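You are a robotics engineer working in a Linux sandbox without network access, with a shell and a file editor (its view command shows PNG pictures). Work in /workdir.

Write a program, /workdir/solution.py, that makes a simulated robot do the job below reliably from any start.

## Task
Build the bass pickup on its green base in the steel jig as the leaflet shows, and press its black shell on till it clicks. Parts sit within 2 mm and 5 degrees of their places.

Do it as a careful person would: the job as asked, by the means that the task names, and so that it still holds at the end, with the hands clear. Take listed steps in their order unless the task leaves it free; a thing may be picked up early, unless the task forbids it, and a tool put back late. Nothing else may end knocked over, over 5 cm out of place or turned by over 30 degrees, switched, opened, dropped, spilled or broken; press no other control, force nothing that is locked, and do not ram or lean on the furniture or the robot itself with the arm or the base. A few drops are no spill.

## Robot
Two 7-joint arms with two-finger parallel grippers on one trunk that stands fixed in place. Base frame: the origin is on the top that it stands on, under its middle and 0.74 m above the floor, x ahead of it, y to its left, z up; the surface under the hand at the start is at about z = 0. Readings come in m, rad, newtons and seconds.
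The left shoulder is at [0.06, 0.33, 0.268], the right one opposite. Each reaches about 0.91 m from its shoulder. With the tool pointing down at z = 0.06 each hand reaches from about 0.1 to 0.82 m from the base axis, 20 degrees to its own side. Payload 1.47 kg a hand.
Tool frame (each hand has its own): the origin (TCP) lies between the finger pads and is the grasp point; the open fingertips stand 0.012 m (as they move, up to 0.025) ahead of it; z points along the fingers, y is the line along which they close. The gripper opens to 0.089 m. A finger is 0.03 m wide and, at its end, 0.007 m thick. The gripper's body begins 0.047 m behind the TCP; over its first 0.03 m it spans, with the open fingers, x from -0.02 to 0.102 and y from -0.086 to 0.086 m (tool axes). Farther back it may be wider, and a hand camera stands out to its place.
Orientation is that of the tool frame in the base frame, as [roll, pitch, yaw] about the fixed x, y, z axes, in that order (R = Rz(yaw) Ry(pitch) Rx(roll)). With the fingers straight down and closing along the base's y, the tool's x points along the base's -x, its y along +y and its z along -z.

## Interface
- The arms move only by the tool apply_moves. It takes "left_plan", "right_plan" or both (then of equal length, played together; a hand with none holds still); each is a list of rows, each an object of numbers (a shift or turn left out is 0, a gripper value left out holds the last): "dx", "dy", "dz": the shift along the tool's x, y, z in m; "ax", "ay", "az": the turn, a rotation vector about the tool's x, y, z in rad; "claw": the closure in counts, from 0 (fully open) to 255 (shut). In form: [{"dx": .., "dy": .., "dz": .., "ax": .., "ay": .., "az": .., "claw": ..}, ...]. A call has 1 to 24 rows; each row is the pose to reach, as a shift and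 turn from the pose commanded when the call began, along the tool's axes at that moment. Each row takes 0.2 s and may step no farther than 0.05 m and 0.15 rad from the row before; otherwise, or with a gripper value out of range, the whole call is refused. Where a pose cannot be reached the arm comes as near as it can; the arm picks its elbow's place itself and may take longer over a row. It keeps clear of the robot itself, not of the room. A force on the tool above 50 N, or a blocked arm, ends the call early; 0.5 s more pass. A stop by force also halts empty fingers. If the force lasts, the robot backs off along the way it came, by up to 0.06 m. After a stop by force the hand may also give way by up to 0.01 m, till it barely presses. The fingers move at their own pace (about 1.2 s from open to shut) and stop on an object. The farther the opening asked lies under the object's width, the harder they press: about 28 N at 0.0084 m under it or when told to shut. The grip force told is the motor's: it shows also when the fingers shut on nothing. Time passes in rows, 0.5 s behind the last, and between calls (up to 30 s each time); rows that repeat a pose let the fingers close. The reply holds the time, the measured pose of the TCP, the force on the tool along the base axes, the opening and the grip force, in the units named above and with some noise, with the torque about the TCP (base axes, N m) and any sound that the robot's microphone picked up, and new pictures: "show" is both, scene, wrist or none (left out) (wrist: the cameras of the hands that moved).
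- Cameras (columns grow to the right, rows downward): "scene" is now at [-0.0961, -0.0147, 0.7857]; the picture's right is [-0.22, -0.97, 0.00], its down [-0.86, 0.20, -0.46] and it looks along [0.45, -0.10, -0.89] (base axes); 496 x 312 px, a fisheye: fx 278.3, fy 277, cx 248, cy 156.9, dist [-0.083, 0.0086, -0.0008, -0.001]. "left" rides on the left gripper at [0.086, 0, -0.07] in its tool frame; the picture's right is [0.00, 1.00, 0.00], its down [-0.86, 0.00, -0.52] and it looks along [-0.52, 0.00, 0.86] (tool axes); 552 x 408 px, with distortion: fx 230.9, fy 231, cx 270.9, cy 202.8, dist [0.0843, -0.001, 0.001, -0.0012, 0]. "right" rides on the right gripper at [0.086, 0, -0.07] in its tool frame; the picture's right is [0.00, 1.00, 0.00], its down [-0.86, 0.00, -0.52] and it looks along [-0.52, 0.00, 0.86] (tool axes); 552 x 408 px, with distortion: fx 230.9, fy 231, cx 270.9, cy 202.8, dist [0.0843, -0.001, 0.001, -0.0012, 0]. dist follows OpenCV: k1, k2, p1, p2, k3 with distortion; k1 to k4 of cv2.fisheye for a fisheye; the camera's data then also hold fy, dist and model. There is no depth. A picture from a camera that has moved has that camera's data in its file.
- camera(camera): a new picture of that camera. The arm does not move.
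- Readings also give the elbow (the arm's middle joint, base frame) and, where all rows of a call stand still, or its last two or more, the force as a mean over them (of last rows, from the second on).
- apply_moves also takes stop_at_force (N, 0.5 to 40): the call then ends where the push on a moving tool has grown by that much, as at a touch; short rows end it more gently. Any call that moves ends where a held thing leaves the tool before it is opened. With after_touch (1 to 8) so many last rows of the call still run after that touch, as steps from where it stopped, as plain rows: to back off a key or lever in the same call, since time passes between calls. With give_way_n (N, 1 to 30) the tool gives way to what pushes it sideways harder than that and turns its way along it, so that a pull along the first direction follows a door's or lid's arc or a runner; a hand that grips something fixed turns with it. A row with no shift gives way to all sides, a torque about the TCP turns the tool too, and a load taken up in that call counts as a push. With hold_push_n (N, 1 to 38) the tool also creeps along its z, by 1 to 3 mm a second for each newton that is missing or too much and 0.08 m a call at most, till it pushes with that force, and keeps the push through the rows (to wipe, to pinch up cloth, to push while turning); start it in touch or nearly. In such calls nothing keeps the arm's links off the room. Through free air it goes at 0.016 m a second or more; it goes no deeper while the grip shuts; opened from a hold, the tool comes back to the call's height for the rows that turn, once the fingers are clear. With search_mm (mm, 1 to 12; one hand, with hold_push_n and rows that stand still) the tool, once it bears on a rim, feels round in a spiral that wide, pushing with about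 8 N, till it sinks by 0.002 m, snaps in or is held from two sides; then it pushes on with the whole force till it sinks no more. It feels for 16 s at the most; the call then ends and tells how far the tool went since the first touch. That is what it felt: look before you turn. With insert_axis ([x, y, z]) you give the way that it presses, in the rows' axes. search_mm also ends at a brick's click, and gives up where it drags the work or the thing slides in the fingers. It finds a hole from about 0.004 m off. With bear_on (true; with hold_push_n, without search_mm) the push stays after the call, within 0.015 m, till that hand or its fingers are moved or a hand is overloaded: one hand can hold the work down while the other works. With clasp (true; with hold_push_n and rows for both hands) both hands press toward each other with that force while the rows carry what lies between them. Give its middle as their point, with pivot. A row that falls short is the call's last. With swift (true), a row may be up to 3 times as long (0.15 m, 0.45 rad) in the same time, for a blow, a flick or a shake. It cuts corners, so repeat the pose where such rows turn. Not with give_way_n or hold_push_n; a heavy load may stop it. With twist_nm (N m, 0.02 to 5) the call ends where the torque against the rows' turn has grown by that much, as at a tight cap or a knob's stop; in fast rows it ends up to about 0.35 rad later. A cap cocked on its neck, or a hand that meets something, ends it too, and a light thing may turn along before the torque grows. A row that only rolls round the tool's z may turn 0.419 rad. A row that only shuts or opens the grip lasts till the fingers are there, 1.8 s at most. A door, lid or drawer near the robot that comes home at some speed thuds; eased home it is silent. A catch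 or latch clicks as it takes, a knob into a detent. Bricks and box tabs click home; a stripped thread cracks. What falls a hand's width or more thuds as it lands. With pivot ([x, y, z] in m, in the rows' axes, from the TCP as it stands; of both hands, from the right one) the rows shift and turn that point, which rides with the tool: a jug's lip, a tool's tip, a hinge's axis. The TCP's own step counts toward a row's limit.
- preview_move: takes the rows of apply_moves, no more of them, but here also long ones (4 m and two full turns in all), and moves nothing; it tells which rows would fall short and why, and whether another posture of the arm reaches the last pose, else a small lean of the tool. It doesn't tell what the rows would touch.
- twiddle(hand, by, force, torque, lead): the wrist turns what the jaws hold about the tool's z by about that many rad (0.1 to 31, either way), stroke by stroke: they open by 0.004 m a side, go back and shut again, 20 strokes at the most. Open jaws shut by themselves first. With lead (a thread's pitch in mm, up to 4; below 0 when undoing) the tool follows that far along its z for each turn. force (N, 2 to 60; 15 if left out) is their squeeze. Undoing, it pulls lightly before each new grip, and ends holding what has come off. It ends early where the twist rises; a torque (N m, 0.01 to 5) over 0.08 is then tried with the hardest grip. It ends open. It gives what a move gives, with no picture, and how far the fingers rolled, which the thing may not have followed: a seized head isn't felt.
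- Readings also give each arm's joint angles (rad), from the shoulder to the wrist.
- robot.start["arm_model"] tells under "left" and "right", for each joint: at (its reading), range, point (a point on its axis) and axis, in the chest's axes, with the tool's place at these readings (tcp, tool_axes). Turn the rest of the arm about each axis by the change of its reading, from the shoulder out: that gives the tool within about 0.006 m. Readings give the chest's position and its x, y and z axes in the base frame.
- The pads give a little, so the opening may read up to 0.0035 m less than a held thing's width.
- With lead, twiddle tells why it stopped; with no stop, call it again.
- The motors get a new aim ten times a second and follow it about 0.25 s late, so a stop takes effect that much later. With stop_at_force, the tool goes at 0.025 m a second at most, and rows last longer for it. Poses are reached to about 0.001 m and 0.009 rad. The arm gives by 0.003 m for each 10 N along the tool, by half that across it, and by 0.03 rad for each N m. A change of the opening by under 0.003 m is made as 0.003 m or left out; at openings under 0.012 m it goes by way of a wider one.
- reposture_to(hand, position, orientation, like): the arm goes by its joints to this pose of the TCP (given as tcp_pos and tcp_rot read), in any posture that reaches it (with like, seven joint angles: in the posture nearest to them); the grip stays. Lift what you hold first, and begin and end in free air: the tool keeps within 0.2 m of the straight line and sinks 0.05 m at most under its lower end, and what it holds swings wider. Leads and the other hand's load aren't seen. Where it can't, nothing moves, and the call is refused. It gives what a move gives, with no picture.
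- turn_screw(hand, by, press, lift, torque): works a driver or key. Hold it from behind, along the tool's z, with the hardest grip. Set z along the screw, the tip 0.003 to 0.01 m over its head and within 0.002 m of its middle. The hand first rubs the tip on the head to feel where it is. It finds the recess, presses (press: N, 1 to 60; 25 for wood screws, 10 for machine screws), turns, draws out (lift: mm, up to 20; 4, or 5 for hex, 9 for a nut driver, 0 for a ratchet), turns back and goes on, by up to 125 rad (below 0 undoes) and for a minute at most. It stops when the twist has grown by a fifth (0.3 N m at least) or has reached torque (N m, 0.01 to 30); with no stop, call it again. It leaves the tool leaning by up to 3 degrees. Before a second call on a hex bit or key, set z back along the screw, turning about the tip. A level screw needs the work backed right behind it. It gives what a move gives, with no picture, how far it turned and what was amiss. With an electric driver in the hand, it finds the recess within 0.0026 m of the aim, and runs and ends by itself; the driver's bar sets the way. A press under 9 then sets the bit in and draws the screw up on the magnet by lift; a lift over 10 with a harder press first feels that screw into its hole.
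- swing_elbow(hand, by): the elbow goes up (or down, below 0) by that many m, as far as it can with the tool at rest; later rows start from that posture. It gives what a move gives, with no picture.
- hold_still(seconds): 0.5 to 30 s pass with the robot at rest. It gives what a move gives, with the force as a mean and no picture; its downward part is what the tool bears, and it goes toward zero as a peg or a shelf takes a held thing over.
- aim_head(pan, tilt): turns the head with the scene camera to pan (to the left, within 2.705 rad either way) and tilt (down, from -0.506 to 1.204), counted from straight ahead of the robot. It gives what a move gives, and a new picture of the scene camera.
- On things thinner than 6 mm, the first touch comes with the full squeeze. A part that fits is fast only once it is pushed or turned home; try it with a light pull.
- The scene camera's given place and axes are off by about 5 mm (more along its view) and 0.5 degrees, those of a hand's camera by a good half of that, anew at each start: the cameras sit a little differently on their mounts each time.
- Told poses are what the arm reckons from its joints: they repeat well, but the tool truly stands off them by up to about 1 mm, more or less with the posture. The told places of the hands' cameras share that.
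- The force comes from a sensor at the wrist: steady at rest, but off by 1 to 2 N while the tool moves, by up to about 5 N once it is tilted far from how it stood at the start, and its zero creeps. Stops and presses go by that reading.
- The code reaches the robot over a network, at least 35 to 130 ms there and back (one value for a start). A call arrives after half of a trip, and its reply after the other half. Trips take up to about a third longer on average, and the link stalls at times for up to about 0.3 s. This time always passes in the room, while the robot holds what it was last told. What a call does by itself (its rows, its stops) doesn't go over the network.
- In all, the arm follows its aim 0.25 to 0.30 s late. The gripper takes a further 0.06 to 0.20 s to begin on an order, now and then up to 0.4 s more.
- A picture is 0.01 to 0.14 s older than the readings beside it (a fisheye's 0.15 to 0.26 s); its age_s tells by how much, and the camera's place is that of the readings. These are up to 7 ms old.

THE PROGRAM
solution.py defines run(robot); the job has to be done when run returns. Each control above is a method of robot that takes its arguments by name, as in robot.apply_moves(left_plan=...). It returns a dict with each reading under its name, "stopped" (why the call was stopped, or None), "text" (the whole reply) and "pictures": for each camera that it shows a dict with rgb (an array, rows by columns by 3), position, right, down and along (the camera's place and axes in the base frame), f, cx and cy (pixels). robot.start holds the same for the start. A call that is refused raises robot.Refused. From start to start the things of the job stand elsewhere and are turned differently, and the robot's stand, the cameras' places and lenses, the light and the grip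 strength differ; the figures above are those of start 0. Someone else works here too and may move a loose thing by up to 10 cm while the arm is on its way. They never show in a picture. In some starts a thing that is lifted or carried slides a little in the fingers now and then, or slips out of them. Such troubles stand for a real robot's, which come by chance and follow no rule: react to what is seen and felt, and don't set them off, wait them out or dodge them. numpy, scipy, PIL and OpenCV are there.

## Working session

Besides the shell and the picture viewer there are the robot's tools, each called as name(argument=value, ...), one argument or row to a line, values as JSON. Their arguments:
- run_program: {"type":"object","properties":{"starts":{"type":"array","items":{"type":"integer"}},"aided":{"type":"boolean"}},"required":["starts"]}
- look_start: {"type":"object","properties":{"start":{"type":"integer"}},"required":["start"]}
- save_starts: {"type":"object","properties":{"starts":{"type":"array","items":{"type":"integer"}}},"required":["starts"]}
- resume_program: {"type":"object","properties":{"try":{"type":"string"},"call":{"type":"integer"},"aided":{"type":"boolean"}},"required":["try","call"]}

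Start 0 reads:
t: 0.0
left_tcp_pos: [0.4283, 0.1753, 0.2475]
left_tcp_rot: [-3.142, 0.0, -3.141]
left_ft_force: [0.0, 0.0, 0.0]
left_torque: [0.0, 0.0, 0.0]
left_width: 0.0889
left_grip_force: 0.1
left_joint angles: [0.674, -0.255, -0.253, 2.241, -0.07, 1.148, -2.684]
left_elbow: [0.0491, 0.356, 0.5641]
right_tcp_pos: [0.417, -0.2013, 0.2823]
right_tcp_rot: [3.141, 0.002, -3.14]
right_ft_force: [0.0, 0.0, 0.0]
right_torque: [0.0, 0.0, 0.0]
right_width: 0.0889
right_grip_force: 0.0
right_joint angles: [1.115, -0.435, -0.649, 2.213, -0.269, 1.292, -2.555]
right_elbow: [0.0509, -0.4199, 0.5511]
chest position: [0.0001, 0.0001, 0.2679]
chest axes: [[1.0, 0.0004, 0.0], [-0.0004, 1.0, 0.0], [0.0, 0.0, 1.0]]
head pan, tilt: [-0.225, 1.089]
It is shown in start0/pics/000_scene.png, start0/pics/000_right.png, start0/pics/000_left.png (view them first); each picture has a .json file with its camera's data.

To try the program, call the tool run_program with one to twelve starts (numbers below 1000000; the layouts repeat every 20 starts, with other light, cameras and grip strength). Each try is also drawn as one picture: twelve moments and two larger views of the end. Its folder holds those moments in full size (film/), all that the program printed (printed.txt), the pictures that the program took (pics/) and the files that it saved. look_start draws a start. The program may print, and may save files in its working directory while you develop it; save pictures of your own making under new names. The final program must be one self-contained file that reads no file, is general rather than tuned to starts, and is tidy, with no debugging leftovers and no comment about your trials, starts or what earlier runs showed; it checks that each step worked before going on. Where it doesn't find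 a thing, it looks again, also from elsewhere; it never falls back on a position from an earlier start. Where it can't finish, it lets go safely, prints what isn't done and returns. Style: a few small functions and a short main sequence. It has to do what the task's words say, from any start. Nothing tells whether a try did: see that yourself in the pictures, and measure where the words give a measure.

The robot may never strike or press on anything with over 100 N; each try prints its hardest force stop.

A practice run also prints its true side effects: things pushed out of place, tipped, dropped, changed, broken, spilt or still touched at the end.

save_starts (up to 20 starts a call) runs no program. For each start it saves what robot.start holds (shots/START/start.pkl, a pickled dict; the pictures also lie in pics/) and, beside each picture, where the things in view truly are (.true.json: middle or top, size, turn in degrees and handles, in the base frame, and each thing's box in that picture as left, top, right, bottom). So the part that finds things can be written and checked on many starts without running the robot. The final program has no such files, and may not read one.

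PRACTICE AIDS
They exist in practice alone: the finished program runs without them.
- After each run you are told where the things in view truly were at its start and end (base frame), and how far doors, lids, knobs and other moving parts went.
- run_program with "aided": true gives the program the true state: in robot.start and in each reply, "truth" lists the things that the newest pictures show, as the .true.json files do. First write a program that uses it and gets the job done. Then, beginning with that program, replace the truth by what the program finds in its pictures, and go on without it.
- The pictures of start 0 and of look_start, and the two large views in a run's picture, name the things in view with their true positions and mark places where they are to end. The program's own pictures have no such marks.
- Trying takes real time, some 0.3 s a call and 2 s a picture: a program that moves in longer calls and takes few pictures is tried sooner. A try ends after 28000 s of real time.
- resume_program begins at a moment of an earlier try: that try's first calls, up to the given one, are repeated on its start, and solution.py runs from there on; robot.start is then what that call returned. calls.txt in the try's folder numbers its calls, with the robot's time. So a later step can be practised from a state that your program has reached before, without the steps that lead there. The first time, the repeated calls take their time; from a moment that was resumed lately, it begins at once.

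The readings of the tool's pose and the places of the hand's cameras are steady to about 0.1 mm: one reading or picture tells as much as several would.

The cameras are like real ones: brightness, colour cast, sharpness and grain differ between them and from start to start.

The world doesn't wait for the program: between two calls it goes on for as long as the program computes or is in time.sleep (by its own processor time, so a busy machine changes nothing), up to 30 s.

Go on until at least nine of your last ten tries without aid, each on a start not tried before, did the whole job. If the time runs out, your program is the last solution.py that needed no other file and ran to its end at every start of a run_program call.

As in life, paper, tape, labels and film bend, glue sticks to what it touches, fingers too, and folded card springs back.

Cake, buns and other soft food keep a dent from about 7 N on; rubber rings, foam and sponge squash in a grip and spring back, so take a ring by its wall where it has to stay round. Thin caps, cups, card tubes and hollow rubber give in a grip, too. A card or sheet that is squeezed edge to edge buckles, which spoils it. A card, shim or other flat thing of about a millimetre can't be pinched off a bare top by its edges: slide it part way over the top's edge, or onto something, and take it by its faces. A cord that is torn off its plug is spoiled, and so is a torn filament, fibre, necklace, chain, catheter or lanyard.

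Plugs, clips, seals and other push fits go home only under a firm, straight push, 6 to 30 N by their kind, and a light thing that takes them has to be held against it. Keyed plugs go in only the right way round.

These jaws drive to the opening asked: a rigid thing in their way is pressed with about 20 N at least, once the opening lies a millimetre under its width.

```bash
cd /workdir; ls -laR . | head -50; cat start0/pics/*.json; nproc; free -g; python3 -c "import cv2, numpy, scipy; print(cv2.__version__, numpy.__version__, scipy.__version__)"
```

```text
.:
total 16
drwxr-xr-x  4 agent agent 4096 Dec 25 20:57 .
drwxr-xr-x 22 root  root  4096 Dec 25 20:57 ..
drwxr-xr-x  2 agent agent 4096 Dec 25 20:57 pics
drwxr-xr-x  3 agent agent 4096 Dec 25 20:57 start0

./pics:
total 8
drwxr-xr-x 2 agent agent 4096 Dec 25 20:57 .
drwxr-xr-x 4 agent agent 4096 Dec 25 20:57 ..

./start0:
total 12
drwxr-xr-x 3 agent agent 4096 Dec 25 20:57 .
drwxr-xr-x 4 agent agent 4096 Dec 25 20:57 ..
drwxr-xr-x 2 agent agent 4096 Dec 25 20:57 pics

./start0/pics:
total 888
drwxr-xr-x 2 agent agent   4096 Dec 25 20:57 .
drwxr-xr-x 3 agent agent   4096 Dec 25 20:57 ..
-rw-r--r-- 1 agent agent    272 Jan  1  1970 000_left.json
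-rw-r--r-- 1 agent agent 353469 Jan  1  1970 000_left.png
-rw-r--r-- 1 agent agent    273 Jan  1  1970 000_right.json
-rw-r--r-- 1 agent agent 289325 Jan  1  1970 000_right.png
-rw-r--r-- 1 agent agent    276 Jan  1  1970 000_scene.json
-rw-r--r-- 1 agent agent 239715 Jan  1  1970 000_scene.png
{"position": [0.3426, 0.1746, 0.3175], "right": [0.0004, 1.0, 0.0004], "down": [0.8564, -0.0005, 0.5164], "along": [0.5164, 0.0001, -0.8564], "f": 230.9, "cx": 270.9, "cy": 202.8, "fy": 231.0, "dist": [0.0843, -0.001, 0.001, -0.0012, 0], "model": "radial", "age_s": 0.037}{"position": [0.3305, -0.201, 0.3523], "right": [-0.0028, 1.0, -0.0006], "down": [0.8559, 0.0027, 0.5171], "along": [0.5171, 0.0009, -0.8559], "f": 230.9, "cx": 270.9, "cy": 202.8, "fy": 231.0, "dist": [0.0843, -0.001, 0.001, -0.0012, 0], "model": "radial", "age_s": 0.018}{"position": [-0.0961, -0.0147, 0.7857], "right": [-0.2237, -0.9747, 0.0], "down": [-0.8634, 0.1982, -0.464], "along": [0.4523, -0.1038, -0.8858], "f": 278.3, "cx": 248.0, "cy": 156.9, "fy": 277.0, "dist": [-0.083, 0.0086, -0.0008, -0.001], "model": "fisheye", "age_s": 0.211}2
               total        used        free      shared  buff/cache   available
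Mem:               3           0           3           0           0           3
Swap:              0           0           0
4.12.0 2.3.5 1.16.1
```

View /workdir/start0/pics/000_scene.png

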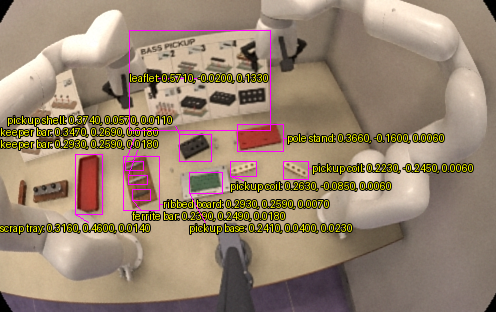

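View /workdir/start0/pics/000_right.png

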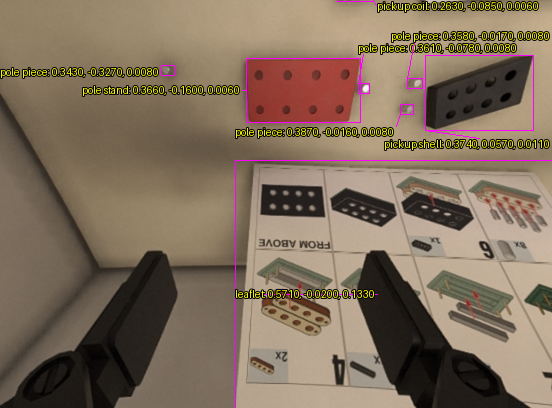

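View /workdir/start0/pics/000_left.png

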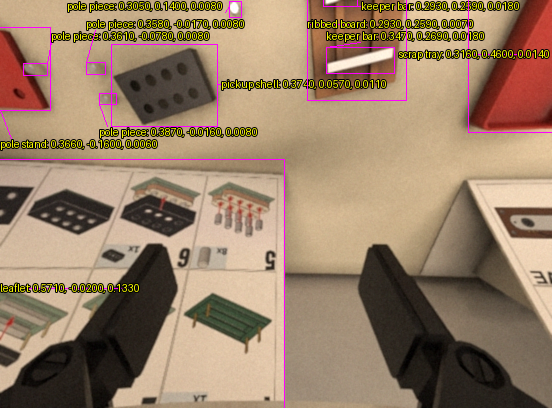

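save_starts(
  starts=[0,1,2,3,4,5,6,7,8,9,10,11,12,13,14,15,16,17,18,19],
)

```text
shots/0: start.pkl, pics/000_scene.true.json, pics/000_right.true.json, pics/000_left.true.json
shots/1: start.pkl, pics/000_scene.true.json, pics/000_right.true.json, pics/000_left.true.json
shots/2: start.pkl, pics/000_scene.true.json, pics/000_right.true.json, pics/000_left.true.json
shots/3: start.pkl, pics/000_scene.true.json, pics/000_right.true.json, pics/000_left.true.json
shots/4: start.pkl, pics/000_scene.true.json, pics/000_right.true.json, pics/000_left.true.json
shots/5: start.pkl, pics/000_scene.true.json, pics/000_right.true.json, pics/000_left.true.json
shots/6: start.pkl, pics/000_scene.true.json, pics/000_right.true.json, pics/000_left.true.json
shots/7: start.pkl, pics/000_scene.true.json, pics/000_right.true.json, pics/000_left.true.json
shots/8: start.pkl, pics/000_scene.true.json, pics/000_right.true.json, pics/000_left.true.json
shots/9: start.pkl, pics/000_scene.true.json, pics/000_right.true.json, pics/000_left.true.json
shots/10: start.pkl, pics/000_scene.true.json, pics/000_right.true.json, pics/000_left.true.json
shots/11: start.pkl, pics/000_scene.true.json, pics/000_right.true.json, pics/000_left.true.json
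shots/12: start.pkl, pics/000_scene.true.json, pics/000_right.true.json, pics/000_left.true.json
shots/13: start.pkl, pics/000_scene.true.json, pics/000_right.true.json, pics/000_left.true.json
shots/14: start.pkl, pics/000_scene.true.json, pics/000_right.true.json, pics/000_left.true.json
shots/15: start.pkl, pics/000_scene.true.json, pics/000_right.true.json, pics/000_left.true.json
shots/16: start.pkl, pics/000_scene.true.json, pics/000_right.true.json, pics/000_left.true.json
shots/17: start.pkl, pics/000_scene.true.json, pics/000_right.true.json, pics/000_left.true.json
shots/18: start.pkl, pics/000_scene.true.json, pics/000_right.true.json, pics/000_left.true.json
shots/19: start.pkl, pics/000_scene.true.json, pics/000_right.true.json, pics/000_left.true.json
```

```bash
cd /workdir; ls shots/0 shots/0/pics; cat shots/0/pics/000_scene.true.json; echo; cat shots/0/pics/000_right.true.json; python3 -c "
import pickle
d=pickle.load(open('shots/0/start.pkl','rb'))
for k,v in d.items():
    if k!='pictures': print(k, repr(v)[:3000])
for k,v in d['pictures'].items(): print(k,{a:(b if a!='rgb' else b.shape) for a,b in v.items()})
"
```

```text
shots/0:
pics
start.pkl

shots/0/pics:
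000_left.json
000_left.png
000_left.true.json
000_right.json
000_right.png
000_right.true.json
000_scene.json
000_scene.png
000_scene.true.json
{"time_s": 0.0, "things": [{"name": "ferrite bar", "centre": [0.239, 0.249, 0.018], "size": [0.056, 0.011, 0.007], "yaw": -79.0, "tilt": 0, "foot_top_z": [0.014, 0.021], "box": [132, 189, 150, 200]}, {"name": "keeper bar", "centre": [0.293, 0.259, 0.018], "size": [0.066, 0.009, 0.007], "yaw": -79.0, "tilt": 0, "foot_top_z": [0.014, 0.021], "box": [128, 175, 147, 184]}, {"name": "keeper bar", "centre": [0.347, 0.269, 0.018], "size": [0.066, 0.009, 0.007], "yaw": -79.0, "tilt": 0, "foot_top_z": [0.014, 0.021], "box": [125, 161, 143, 170]}, {"name": "pickup coil", "centre": [0.263, -0.085, 0.006], "size": [0.087, 0.023, 0.012], "yaw": 97.0, "tilt": 0, "foot_top_z": [0.0, 0.012], "box": [230, 161, 256, 176]}, {"name": "pickup coil", "centre": [0.223, -0.245, 0.006], "size": [0.087, 0.023, 0.012], "yaw": 47.0, "tilt": 0, "foot_top_z": [0.0, 0.012], "box": [283, 161, 308, 179]}, {"name": "pole piece", "centre": [0.361, -0.078, 0.008], "size": [0.01, 0.01, 0.016], "yaw": -6.0, "tilt": 0, "foot_top_z": [0.0, 0.017]}, {"name": "pole piece", "centre": [0.358, -0.017, 0.008], "size": [0.01, 0.01, 0.016], "yaw": 5.0, "tilt": 0, "foot_top_z": [0.0, 0.017]}, {"name": "pole piece", "centre": [0.305, 0.14, 0.008], "size": [0.01, 0.01, 0.016], "yaw": 64.0, "tilt": 0, "foot_top_z": [0.0, 0.017]}, {"name": "pole piece", "centre": [0.387, -0.016, 0.008], "size": [0.01, 0.01, 0.016], "yaw": 164.0, "tilt": 0, "foot_top_z": [0.0, 0.017]}, {"name": "pole piece", "centre": [0.343, -0.327, 0.008], "size": [0.01, 0.01, 0.016], "yaw": 2.0, "tilt": 0, "foot_top_z": [0.0, 0.017]}, {"name": "pickup shell", "centre": [0.374, 0.057, 0.011], "size": [0.092, 0.052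, 0.022], "yaw": 108.0, "tilt": 0, "foot_top_z": [0.0, 0.022], "box": [179, 134, 211, 161]}, {"name": "pole stand", "centre": [0.366, -0.16, 0.006], "size": [0.14, 0.072, 0.011], "yaw": -90.0, "tilt": 0, "foot_top_z": [0.0, 0.011], "box": [237, 124, 283, 151]}, {"name": "leaflet", "centre": [0.571, -0.02, 0.133], "size": [0.42, 0.193, 0.265], "yaw": -93.0, "tilt": 0, "foot_top_z": [0.0, 0.265], "box": [129, 30, 270, 130]}, {"name": "ribbed board", "centre": [0.293, 0.259, 0.007], "size": [0.09, 0.17, 0.014], "yaw": -79.0, "tilt": 0, "foot_top_z": [0.0, 0.014], "box": [123, 156, 159, 210]}, {"name": "pickup base", "centre": [0.241, 0.04, 0.023], "size": [0.092, 0.052, 0.022], "yaw": -90.0, "tilt": 0, "foot_top_z": [0.012, 0.034], "box": [189, 172, 222, 193]}, {"name": "scrap tray", "centre": [0.316, 0.46, 0.014], "size": [0.085, 0.21, 0.028], "yaw": -90.0, "tilt": 0, "foot_top_z": [0.0, 0.028], "box": [75, 154, 102, 214]}]}
{"time_s": 0.0, "things": [{"name": "ferrite bar", "centre": [0.239, 0.249, 0.018], "size": [0.056, 0.011, 0.007], "yaw": -79.0, "tilt": 0, "foot_top_z": [0.014, 0.021]}, {"name": "keeper bar", "centre": [0.293, 0.259, 0.018], "size": [0.066, 0.009, 0.007], "yaw": -79.0, "tilt": 0, "foot_top_z": [0.014, 0.021]}, {"name": "keeper bar", "centre": [0.347, 0.269, 0.018], "size": [0.066, 0.009, 0.007], "yaw": -79.0, "tilt": 0, "foot_top_z": [0.014, 0.021]}, {"name": "pickup coil", "centre": [0.263, -0.085, 0.006], "size": [0.087, 0.023, 0.012], "yaw": 97.0, "tilt": 0, "foot_top_z": [0.0, 0.012], "box": [337, -5, 373, 1]}, {"name": "pickup coil", "centre": [0.223, -0.245, 0.006], "size": [0.087, 0.023, 0.012], "yaw": 47.0, "tilt": 0, "foot_top_z": [0.0, 0.012]}, {"name": "pole piece", "centre": [0.361, -0.078, 0.008], "size": [0.01, 0.01, 0.016], "yaw": -6.0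, "tilt": 0, "foot_top_z": [0.0, 0.017], "box": [358, 83, 369, 93]}, {"name": "pole piece", "centre": [0.358, -0.017, 0.008], "size": [0.01, 0.01, 0.016], "yaw": 5.0, "tilt": 0, "foot_top_z": [0.0, 0.017], "box": [407, 78, 422, 88]}, {"name": "pole piece", "centre": [0.305, 0.14, 0.008], "size": [0.01, 0.01, 0.016], "yaw": 64.0, "tilt": 0, "foot_top_z": [0.0, 0.017]}, {"name": "pole piece", "centre": [0.387, -0.016, 0.008], "size": [0.01, 0.01, 0.016], "yaw": 164.0, "tilt": 0, "foot_top_z": [0.0, 0.017], "box": [400, 104, 413, 114]}, {"name": "pole piece", "centre": [0.343, -0.327, 0.008], "size": [0.01, 0.01, 0.016], "yaw": 2.0, "tilt": 0, "foot_top_z": [0.0, 0.017], "box": [161, 65, 174, 75]}, {"name": "pickup shell", "centre": [0.374, 0.057, 0.011], "size": [0.092, 0.052, 0.022], "yaw": 108.0, "tilt": 0, "foot_top_z": [0.0, 0.022], "box": [425, 55, 533, 130]}, {"name": "pole stand", "centre": [0.366, -0.16, 0.006], "size": [0.14, 0.072, 0.011], "yaw": -90.0, "tilt": 0, "foot_top_z": [0.0, 0.011], "box": [246, 58, 360, 122]}, {"name": "leaflet", "centre": [0.571, -0.02, 0.133], "size": [0.42, 0.193, 0.265], "yaw": -93.0, "tilt": 0, "foot_top_z": [0.0, 0.265], "box": [235, 160, 573, 428]}, {"name": "ribbed board", "centre": [0.293, 0.259, 0.007], "size": [0.09, 0.17, 0.014], "yaw": -79.0, "tilt": 0, "foot_top_z": [0.0, 0.014]}, {"name": "pickup base", "centre": [0.241, 0.04, 0.023], "size": [0.092, 0.052, 0.022], "yaw": -90.0, "tilt": 0, "foot_top_z": [0.012, 0.034]}, {"name": "scrap tray", "centre": [0.316, 0.46, 0.014], "size": [0.085, 0.21, 0.028], "yaw": -90.0, "tilt": 0, "foot_top_z": [0.0, 0.028]}]}stopped None
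text 't: 0.0\nleft_tcp_pos: [0.4283, 0.1753, 0.2475]\nleft_tcp_rot: [-3.142, 0.0, -3.141]\nleft_ft_force: [0.0, 0.0, 0.0]\nleft_torque: [0.0, 0.0, 0.0]\nleft_width: 0.0889\nleft_grip_force: 0.1\nleft_joint angles: [0.674, -0.255, -0.253, 2.241, -0.07, 1.148, -2.684]\nleft_elbow: [0.0491, 0.356, 0.5641]\nright_tcp_pos: [0.417, -0.2013, 0.2823]\nright_tcp_rot: [3.141, 0.002, -3.14]\nright_ft_force: [0.0, 0.0, 0.0]\nright_torque: [0.0, 0.0, 0.0]\nright_width: 0.0889\nright_grip_force: 0.0\nright_joint angles: [1.115, -0.435, -0.649, 2.213, -0.269, 1.292, -2.555]\nright_elbow: [0.0509, -0.4199, 0.5511]\nchest position: [0.0001, 0.0001, 0.2679]\nchest axes: [[1.0, 0.0004, 0.0], [-0.0004, 1.0, 0.0], [0.0, 0.0, 1.0]]\nhead pan, tilt: [-0.225, 1.089]'
t 0.0
left_tcp_pos [0.4283, 0.1753, 0.2475]
left_tcp_rot [-3.142, 0.0, -3.141]
left_ft_force [0.0, 0.0, 0.0]
left_torque [0.0, 0.0, 0.0]
left_width 0.0889
left_grip_force 0.1
left_joint angles [0.674, -0.255, -0.253, 2.241, -0.07, 1.148, -2.684]
left_elbow [0.0491, 0.356, 0.5641]
right_tcp_pos [0.417, -0.2013, 0.2823]
right_tcp_rot [3.141, 0.002, -3.14]
right_ft_force [0.0, 0.0, 0.0]
right_torque [0.0, 0.0, 0.0]
right_width 0.0889
right_grip_force 0.0
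right_joint angles [1.115, -0.435, -0.649, 2.213, -0.269, 1.292, -2.555]
right_elbow [0.0509, -0.4199, 0.5511]
chest position [0.0001, 0.0001, 0.2679]
chest axes [[1.0, 0.0004, 0.0], [-0.0004, 1.0, 0.0], [0.0, 0.0, 1.0]]
head pan, tilt [-0.225, 1.089]
arm_model {'left': {'at': [0.6737, -0.25429, -0.25272, 2.24118, -0.06946, 1.1479, -2.68484], 'range': [[-3.05433, 3.05433], [-2.02458, 2.05949], [-3.05433, 3.05433], [-0.05236, 3.15905], [-3.05433, 3.05433], [-1.65806, 3.10669], [-3.05433, 3.05433]], 'point': [[0.06, 0.33, 0.0], [0.06, 0.33, 0.0], [0.0024, 0.376, 0.2836], [0.049, 0.3555, 0.2964], [0.3601, 0.2085, 0.2263], [0.3601, 0.2085, 0.2263], [0.4283, 0.175, 0.1293]], 'axis': [[0.0, 0.0, -1.0], [0.6239, 0.7815, 0.0], [0.1966, -0.1569, -0.9678], [0.4149, 0.9077, -0.0629], [-0.8182, 0.4025, 0.4105], [0.4416, 0.8972, 0.0004], [-0.0001, -0.0004, 1.0]], 'slides': [False, False, False, False, False, False, False], 'tcp': [0.4283, 0.175, -0.0205], 'tool_axes': [[-1.0, 0.0007, 0.0], [0.0007, 1.0, 0.0004], [0.0001, 0.0004, -1.0]]}, 'right': {'at': [1.11509, -0.43389, -0.64839, 2.2129, -0.26843, 1.29172, -2.55551], 'range': [[-3.05433, 3.05433], [-2.02458, 2.05949], [-3.05433, 3.05433], [-0.05236, 3.15905], [-3.05433, 3.05433], [-1.65806, 3.10669], [-3.05433, 3.05433]], 'point': [[0.06, -0.33, 0.0], [0.06, -0.33, 0.0], [0.0058, -0.4406, 0.2659], [0.051, -0.4205, 0.2835], [0.3534, -0.2435, 0.2611], [0.3534, -0.2435, 0.2611], [0.4167, -0.2013, 0.1642]], 'axis': [[0.0, 0.0, 1.0], [-0.898, 0.4401, 0.0], [-0.185, -0.3775, 0.9073], [-0.4745, 0.8428, 0.2539], [0.8, 0.5333, -0.2751], [-0.5549, 0.8319, -0.0011], [0.001, -0.0006, -1.0]], 'slides': [False, False, False, False, False, False, False], 'tcp': [0.4169, -0.2014, 0.0144], 'tool_axes': [[-1.0, -0.0022, -0.001], [-0.0022, 1.0, -0.0006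], [0.001, -0.0006, -1.0]]}}
scene {'position': array([-0.0961, -0.0147,  0.7857]), 'right': array([-0.2237, -0.9747,  0.    ]), 'down': array([-0.8634,  0.1982, -0.464 ]), 'along': array([ 0.4523, -0.1038, -0.8858]), 'f': 278.3, 'cx': 248.0, 'cy': 156.9, 'fy': 277.0, 'dist': array([-0.083 ,  0.0086, -0.0008, -0.001 ]), 'model': 'fisheye', 'age_s': 0.211, 'rgb': (312, 496, 3)}
right {'position': array([ 0.3305, -0.201 ,  0.3523]), 'right': array([-2.8e-03,  1.0e+00, -6.0e-04]), 'down': array([0.8559, 0.0027, 0.5171]), 'along': array([ 0.5171,  0.0009, -0.8559]), 'f': 230.9, 'cx': 270.9, 'cy': 202.8, 'fy': 231.0, 'dist': array([ 0.0843, -0.001 ,  0.001 , -0.0012,  0.    ]), 'model': 'radial', 'age_s': 0.018, 'rgb': (408, 552, 3)}
left {'position': array([0.3426, 0.1746, 0.3175]), 'right': array([4.e-04, 1.e+00, 4.e-04]), 'down': array([ 8.564e-01, -5.000e-04,  5.164e-01]), 'along': array([ 5.164e-01,  1.000e-04, -8.564e-01]), 'f': 230.9, 'cx': 270.9, 'cy': 202.8, 'fy': 231.0, 'dist': array([ 0.0843, -0.001 ,  0.001 , -0.0012,  0.    ]), 'model': 'radial', 'age_s': 0.037, 'rgb': (408, 552, 3)}
```

```bash
cd /workdir; mkdir -p tmp; python3 -c "
import pickle, cv2, numpy as np, json
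ims=[]
for s in range(20):
    d=pickle.load(open(f'shots/{s}/start.pkl','rb'))
    im=d['pictures']['scene']['rgb'].copy()
    cv2.putText(im,str(s),(5,25),0,1,(255,255,0),2)
    ims.append(im)
for k in range(2):
    sub=ims[k*10:k*10+10]+[ims[0]*0]*2
    g=np.vstack([np.hstack(sub[i*3:i*3+3]) for i in range(4)])
    cv2.imwrite(f'tmp/scenes{k}.png',g[...,::-1])
for s in range(20):
    T={}
    d=pickle.load(open(f'shots/{s}/start.pkl','rb'))
    print('START',s,d['left_tcp_pos'],d['right_tcp_pos'],d['chest position'],d['head pan, tilt'])
    t=json.load(open(f'shots/{s}/pics/000_scene.true.json'))
    if s<6:
      for x in t['things']:
        print('   ',x['name'],x['centre'],x['size'],x['yaw'],x['tilt'],x['foot_top_z'])
"
```

```text
START 0 [0.4283, 0.1753, 0.2475] [0.417, -0.2013, 0.2823] [0.0001, 0.0001, 0.2679] [-0.225, 1.089]
    ferrite bar [0.239, 0.249, 0.018] [0.056, 0.011, 0.007] -79.0 0 [0.014, 0.021]
    keeper bar [0.293, 0.259, 0.018] [0.066, 0.009, 0.007] -79.0 0 [0.014, 0.021]
    keeper bar [0.347, 0.269, 0.018] [0.066, 0.009, 0.007] -79.0 0 [0.014, 0.021]
    pickup coil [0.263, -0.085, 0.006] [0.087, 0.023, 0.012] 97.0 0 [0.0, 0.012]
    pickup coil [0.223, -0.245, 0.006] [0.087, 0.023, 0.012] 47.0 0 [0.0, 0.012]
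    pole piece [0.361, -0.078, 0.008] [0.01, 0.01, 0.016] -6.0 0 [0.0, 0.017]
    pole piece [0.358, -0.017, 0.008] [0.01, 0.01, 0.016] 5.0 0 [0.0, 0.017]
    pole piece [0.305, 0.14, 0.008] [0.01, 0.01, 0.016] 64.0 0 [0.0, 0.017]
    pole piece [0.387, -0.016, 0.008] [0.01, 0.01, 0.016] 164.0 0 [0.0, 0.017]
    pole piece [0.343, -0.327, 0.008] [0.01, 0.01, 0.016] 2.0 0 [0.0, 0.017]
    pickup shell [0.374, 0.057, 0.011] [0.092, 0.052, 0.022] 108.0 0 [0.0, 0.022]
    pole stand [0.366, -0.16, 0.006] [0.14, 0.072, 0.011] -90.0 0 [0.0, 0.011]
    leaflet [0.571, -0.02, 0.133] [0.42, 0.193, 0.265] -93.0 0 [0.0, 0.265]
    ribbed board [0.293, 0.259, 0.007] [0.09, 0.17, 0.014] -79.0 0 [0.0, 0.014]
    pickup base [0.241, 0.04, 0.023] [0.092, 0.052, 0.022] -90.0 0 [0.012, 0.034]
    scrap tray [0.316, 0.46, 0.014] [0.085, 0.21, 0.028] -90.0 0 [0.0, 0.028]
START 1 [0.4383, 0.3686, 0.301] [0.3885, -0.0498, 0.2886] [0.0001, 0.0001, 0.2678] [0.101, 1.148]
    ferrite bar [0.303, 0.236, 0.018] [0.056, 0.011, 0.007] -81.0 0 [0.014, 0.021]
    keeper bar [0.358, 0.244, 0.018] [0.066, 0.009, 0.007] -81.0 0 [0.014, 0.021]
    keeper bar [0.412, 0.253, 0.018] [0.066, 0.009, 0.007] -81.0 0 [0.014, 0.021]
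    pickup coil [0.229, -0.044, 0.006] [0.087, 0.023, 0.012] 31.0 0 [0.0, 0.012]
    pickup coil [0.396, 0.043, 0.006] [0.087, 0.023, 0.012] -161.0 0 [0.0, 0.012]
    pole piece [0.485, 0.234, 0.008] [0.01, 0.01, 0.016] -81.0 0 [0.0, 0.017]
    pole piece [0.346, -0.244, 0.008] [0.01, 0.01, 0.016] 178.0 0 [0.0, 0.017]
    pole piece [0.498, -0.161, 0.008] [0.01, 0.01, 0.016] 75.0 0 [0.0, 0.017]
    pole piece [0.377, 0.163, 0.008] [0.01, 0.01, 0.016] 97.0 0 [0.0, 0.017]
    pole piece [0.481, 0.044, 0.008] [0.01, 0.01, 0.016] 130.0 0 [0.0, 0.017]
    pole piece [0.342, -0.019, 0.008] [0.01, 0.01, 0.016] 160.0 0 [0.0, 0.017]
    pole piece [0.398, 0.108, 0.008] [0.01, 0.01, 0.016] 168.0 0 [0.0, 0.017]
    pickup shell [0.106, 0.156, 0.011] [0.092, 0.052, 0.022] 102.0 0 [0.0, 0.022]
    pole stand [0.416, -0.11, 0.006] [0.14, 0.072, 0.011] -90.0 0 [0.0, 0.011]
    pickup base [0.291, 0.09, 0.023] [0.092, 0.052, 0.022] -90.0 0 [0.012, 0.034]
    ribbed board [0.358, 0.244, 0.007] [0.09, 0.17, 0.014] -81.0 0 [0.0, 0.014]
START 2 [0.3885, 0.0485, 0.3373] [0.4045, -0.225, 0.3051] [0.0001, 0.0001, 0.2679] [-0.541, 0.834]
    ferrite bar [0.301, 0.276, 0.018] [0.056, 0.011, 0.007] -111.0 0 [0.014, 0.021]
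    keeper bar [0.353, 0.256, 0.018] [0.066, 0.009, 0.007] -111.0 0 [0.014, 0.021]
    keeper bar [0.404, 0.237, 0.018] [0.066, 0.009, 0.007] -111.0 0 [0.014, 0.021]
    pickup coil [0.402, -0.282, 0.006] [0.087, 0.023, 0.012] 146.0 0 [0.0, 0.012]
    pickup coil [0.305, -0.161, 0.006] [0.087, 0.023, 0.012] 83.0 0 [0.0, 0.012]
    pole piece [0.372, -0.005, 0.008] [0.01, 0.01, 0.016] -86.0 0 [0.0, 0.017]
    pole piece [0.371, 0.089, 0.008] [0.01, 0.01, 0.016] 116.0 0 [0.0, 0.017]
    pole piece [0.541, -0.275, 0.008] [0.01, 0.01, 0.016] -100.0 0 [0.0, 0.017]
    pole piece [0.263, -0.301, 0.008] [0.01, 0.01, 0.016] -121.0 0 [0.0, 0.017]
    pole piece [0.435, 0.034, 0.008] [0.01, 0.01, 0.016] 102.0 0 [0.0, 0.017]
    pole piece [0.442, 0.084, 0.008] [0.01, 0.01, 0.016] -28.0 0 [0.0, 0.017]
    pole piece [0.32, -0.083, 0.008] [0.01, 0.01, 0.016] 132.0 0 [0.0, 0.017]
    pickup shell [0.164, 0.071, 0.011] [0.092, 0.052, 0.022] 38.0 0 [0.0, 0.022]
    pole stand [0.416, -0.16, 0.006] [0.14, 0.072, 0.011] -90.0 0 [0.0, 0.011]
    leaflet [0.605, 0.015, 0.133] [0.42, 0.193, 0.265] -92.0 0 [0.0, 0.265]
    pickup base [0.291, 0.04, 0.023] [0.092, 0.052, 0.022] -90.0 0 [0.012, 0.034]
START 3 [0.4555, 0.0824, 0.2788] [0.3861, -0.2555, 0.2918] [-0.0, -0.0, 0.2681] [-0.33, 1.201]
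    ferrite bar [0.195, 0.208, 0.018] [0.056, 0.011, 0.007] -112.0 0 [0.014, 0.021]
    keeper bar [0.246, 0.188, 0.018] [0.066, 0.009, 0.007] -112.0 0 [0.014, 0.021]
    keeper bar [0.298, 0.167, 0.018] [0.066, 0.009, 0.007] -112.0 0 [0.014, 0.021]
    pickup coil [0.096, -0.152, 0.006] [0.087, 0.023, 0.012] -82.0 0 [0.0, 0.012]
    pickup coil [0.342, 0.04, 0.006] [0.087, 0.023, 0.012] -132.0 0 [0.0, 0.012]
    pole piece [0.269, -0.205, 0.008] [0.01, 0.01, 0.016] 137.0 0 [0.0, 0.017]
    pole piece [0.34, -0.106, 0.008] [0.01, 0.01, 0.016] 85.0 0 [0.0, 0.017]
    pole piece [0.334, -0.056, 0.008] [0.01, 0.01, 0.016] -114.0 0 [0.0, 0.017]
    pole piece [0.252, -0.121, 0.008] [0.01, 0.01, 0.016] -153.0 0 [0.0, 0.017]
    pole piece [0.528, -0.186, 0.008] [0.01, 0.01, 0.016] -15.0 0 [0.0, 0.017]
    pole piece [0.434, -0.223, 0.008] [0.01, 0.01, 0.016] -159.0 0 [0.0, 0.017]
    pole piece [0.435, -0.356, 0.008] [0.01, 0.01, 0.016] 177.0 0 [0.0, 0.017]
    pole piece [0.531, -0.258, 0.008] [0.01, 0.01, 0.016] -1.0 0 [0.0, 0.017]
    pickup shell [0.259, -0.294, 0.011] [0.092, 0.052, 0.022] -108.0 0 [0.0, 0.022]
    leaflet [0.563, 0.057, 0.133] [0.42, 0.193, 0.265] -95.0 0 [0.0, 0.265]
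    pole stand [0.366, -0.21, 0.006] [0.14, 0.072, 0.011] -90.0 0 [0.0, 0.011]
START 4 [0.4623, 0.0221, 0.3007] [0.4356, -0.4089, 0.2654] [0.0001, -0.0, 0.268] [0.11, 1.143]
    ferrite bar [0.274, 0.149, 0.018] [0.056, 0.011, 0.007] -108.0 0 [0.014, 0.021]
    keeper bar [0.327, 0.132, 0.018] [0.066, 0.009, 0.007] -108.0 0 [0.014, 0.021]
    keeper bar [0.379, 0.115, 0.018] [0.066, 0.009, 0.007] -108.0 0 [0.014, 0.021]
    pickup coil [0.234, -0.168, 0.006] [0.087, 0.023, 0.012] -4.0 0 [0.0, 0.012]
    pickup coil [0.132, 0.004, 0.006] [0.087, 0.023, 0.012] -76.0 0 [0.0, 0.012]
    pole piece [0.466, -0.355, 0.008] [0.01, 0.01, 0.016] 15.0 0 [0.0, 0.017]
    pole piece [0.459, -0.452, 0.008] [0.01, 0.01, 0.016] -163.0 0 [0.0, 0.017]
    pole piece [0.336, -0.159, 0.008] [0.01, 0.01, 0.016] 41.0 0 [0.0, 0.017]
    pole piece [0.419, 0.027, 0.008] [0.01, 0.01, 0.016] 178.0 0 [0.0, 0.017]
    pole piece [0.317, -0.214, 0.008] [0.01, 0.01, 0.016] -159.0 0 [0.0, 0.017]
    pickup shell [0.385, -0.061, 0.011] [0.092, 0.052, 0.022] -91.0 0 [0.0, 0.022]
    leaflet [0.623, -0.069, 0.133] [0.42, 0.193, 0.265] -89.0 0 [0.0, 0.265]
    pole stand [0.416, -0.26, 0.006] [0.14, 0.072, 0.011] -90.0 0 [0.0, 0.011]
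    pickup base [0.291, -0.06, 0.023] [0.092, 0.052, 0.022] -90.0 0 [0.012, 0.034]
    ribbed board [0.327, 0.132, 0.007] [0.09, 0.17, 0.014] -108.0 0 [0.0, 0.014]
START 5 [0.4252, 0.3777, 0.3093] [0.3852, -0.073, 0.3428] [0.0002, 0.0001, 0.268] [-0.415, 0.929]
    ferrite bar [0.176, 0.283, 0.018] [0.056, 0.011, 0.007] -119.0 0 [0.014, 0.021]
    keeper bar [0.224, 0.256, 0.018] [0.066, 0.009, 0.007] -119.0 0 [0.014, 0.021]
    keeper bar [0.272, 0.229, 0.018] [0.066, 0.009, 0.007] -119.0 0 [0.014, 0.021]
    pickup coil [0.102, -0.046, 0.006] [0.087, 0.023, 0.012] 59.0 0 [0.0, 0.012]
    pickup coil [0.249, -0.177, 0.006] [0.087, 0.023, 0.012] 15.0 0 [0.0, 0.012]
    pole piece [0.253, -0.1, 0.008] [0.01, 0.01, 0.016] -173.0 0 [0.0, 0.017]
    pole piece [0.338, -0.019, 0.008] [0.01, 0.01, 0.016] -127.0 0 [0.0, 0.017]
    pole piece [0.346, -0.266, 0.008] [0.01, 0.01, 0.016] 49.0 0 [0.0, 0.017]
    pole piece [0.244, -0.067, 0.008] [0.01, 0.01, 0.016] 84.0 0 [0.0, 0.017]
    pickup shell [0.385, 0.076, 0.011] [0.092, 0.052, 0.022] 136.0 0 [0.0, 0.022]
    leaflet [0.567, 0.012, 0.133] [0.42, 0.193, 0.265] -89.0 0 [0.0, 0.265]
    scrap tray [0.316, 0.46, 0.014] [0.085, 0.21, 0.028] -90.0 0 [0.0, 0.028]
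    pole stand [0.366, -0.16, 0.006] [0.14, 0.072, 0.011] -90.0 0 [0.0, 0.011]
    dome knob [0.316, 0.608, 0.053] [0.02, 0.02, 0.018] -90.0 0 [0.044, 0.062]
    knurled nut [0.316, 0.608, 0.039] [0.017, 0.017, 0.006] -90.0 0 [0.036, 0.042]
    pickup base [0.241, 0.04, 0.023] [0.092, 0.052, 0.022] -90.0 0 [0.012, 0.034]
START 6 [0.4576, 0.0701, 0.2589] [0.4659, -0.4496, 0.3406] [0.0, 0.0, 0.2681] [-0.543, 1.201]
START 7 [0.4466, 0.1217, 0.2752] [0.4092, -0.215, 0.2849] [0.0002, 0.0001, 0.2679] [0.199, 1.201]
START 8 [0.3596, 0.1553, 0.3264] [0.4445, -0.1286, 0.267] [-0.0, 0.0001, 0.2679] [-0.429, 1.129]
START 9 [0.3838, 0.0773, 0.3535] [0.3808, -0.263, 0.3049] [0.0001, 0.0001, 0.268] [0.028, 1.127]
START 10 [0.4395, 0.1454, 0.2732] [0.4069, -0.2205, 0.299] [-0.0001, 0.0, 0.2678] [0.045, 1.201]
START 11 [0.4617, 0.0357, 0.2246] [0.45, -0.3609, 0.2797] [-0.0001, 0.0, 0.2679] [-0.382, 0.81]
START 12 [0.4412, 0.1396, 0.2638] [0.4438, -0.2865, 0.2464] [-0.0001, 0.0001, 0.2679] [0.478, 1.201]
START 13 [0.4102, 0.2138, 0.2713] [0.3756, -0.111, 0.2978] [-0.0, 0.0, 0.2682] [-0.627, 0.974]
START 14 [0.4222, 0.1901, 0.3025] [0.4178, -0.1983, 0.3159] [-0.0001, -0.0, 0.2681] [0.091, 1.147]
START 15 [0.4516, 0.1038, 0.2641] [0.387, -0.2536, 0.2991] [0.0, 0.0, 0.268] [-0.342, 1.201]
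START 16 [0.4211, 0.1908, 0.2572] [0.373, -0.1221, 0.3023] [0.0, 0.0, 0.2679] [-0.127, 1.012]
START 17 [0.3701, 0.128, 0.3252] [0.375, -0.2711, 0.3143] [-0.0001, 0.0001, 0.2681] [-0.435, 0.777]
START 18 [0.3903, 0.0301, 0.3226] [0.3971, -0.3838, 0.3047] [-0.0001, -0.0001, 0.268] [0.044, 1.016]
START 19 [0.4601, -0.0507, 0.2242] [0.4284, -0.4761, 0.2887] [-0.0, -0.0, 0.268] [-0.754, 1.201]
```

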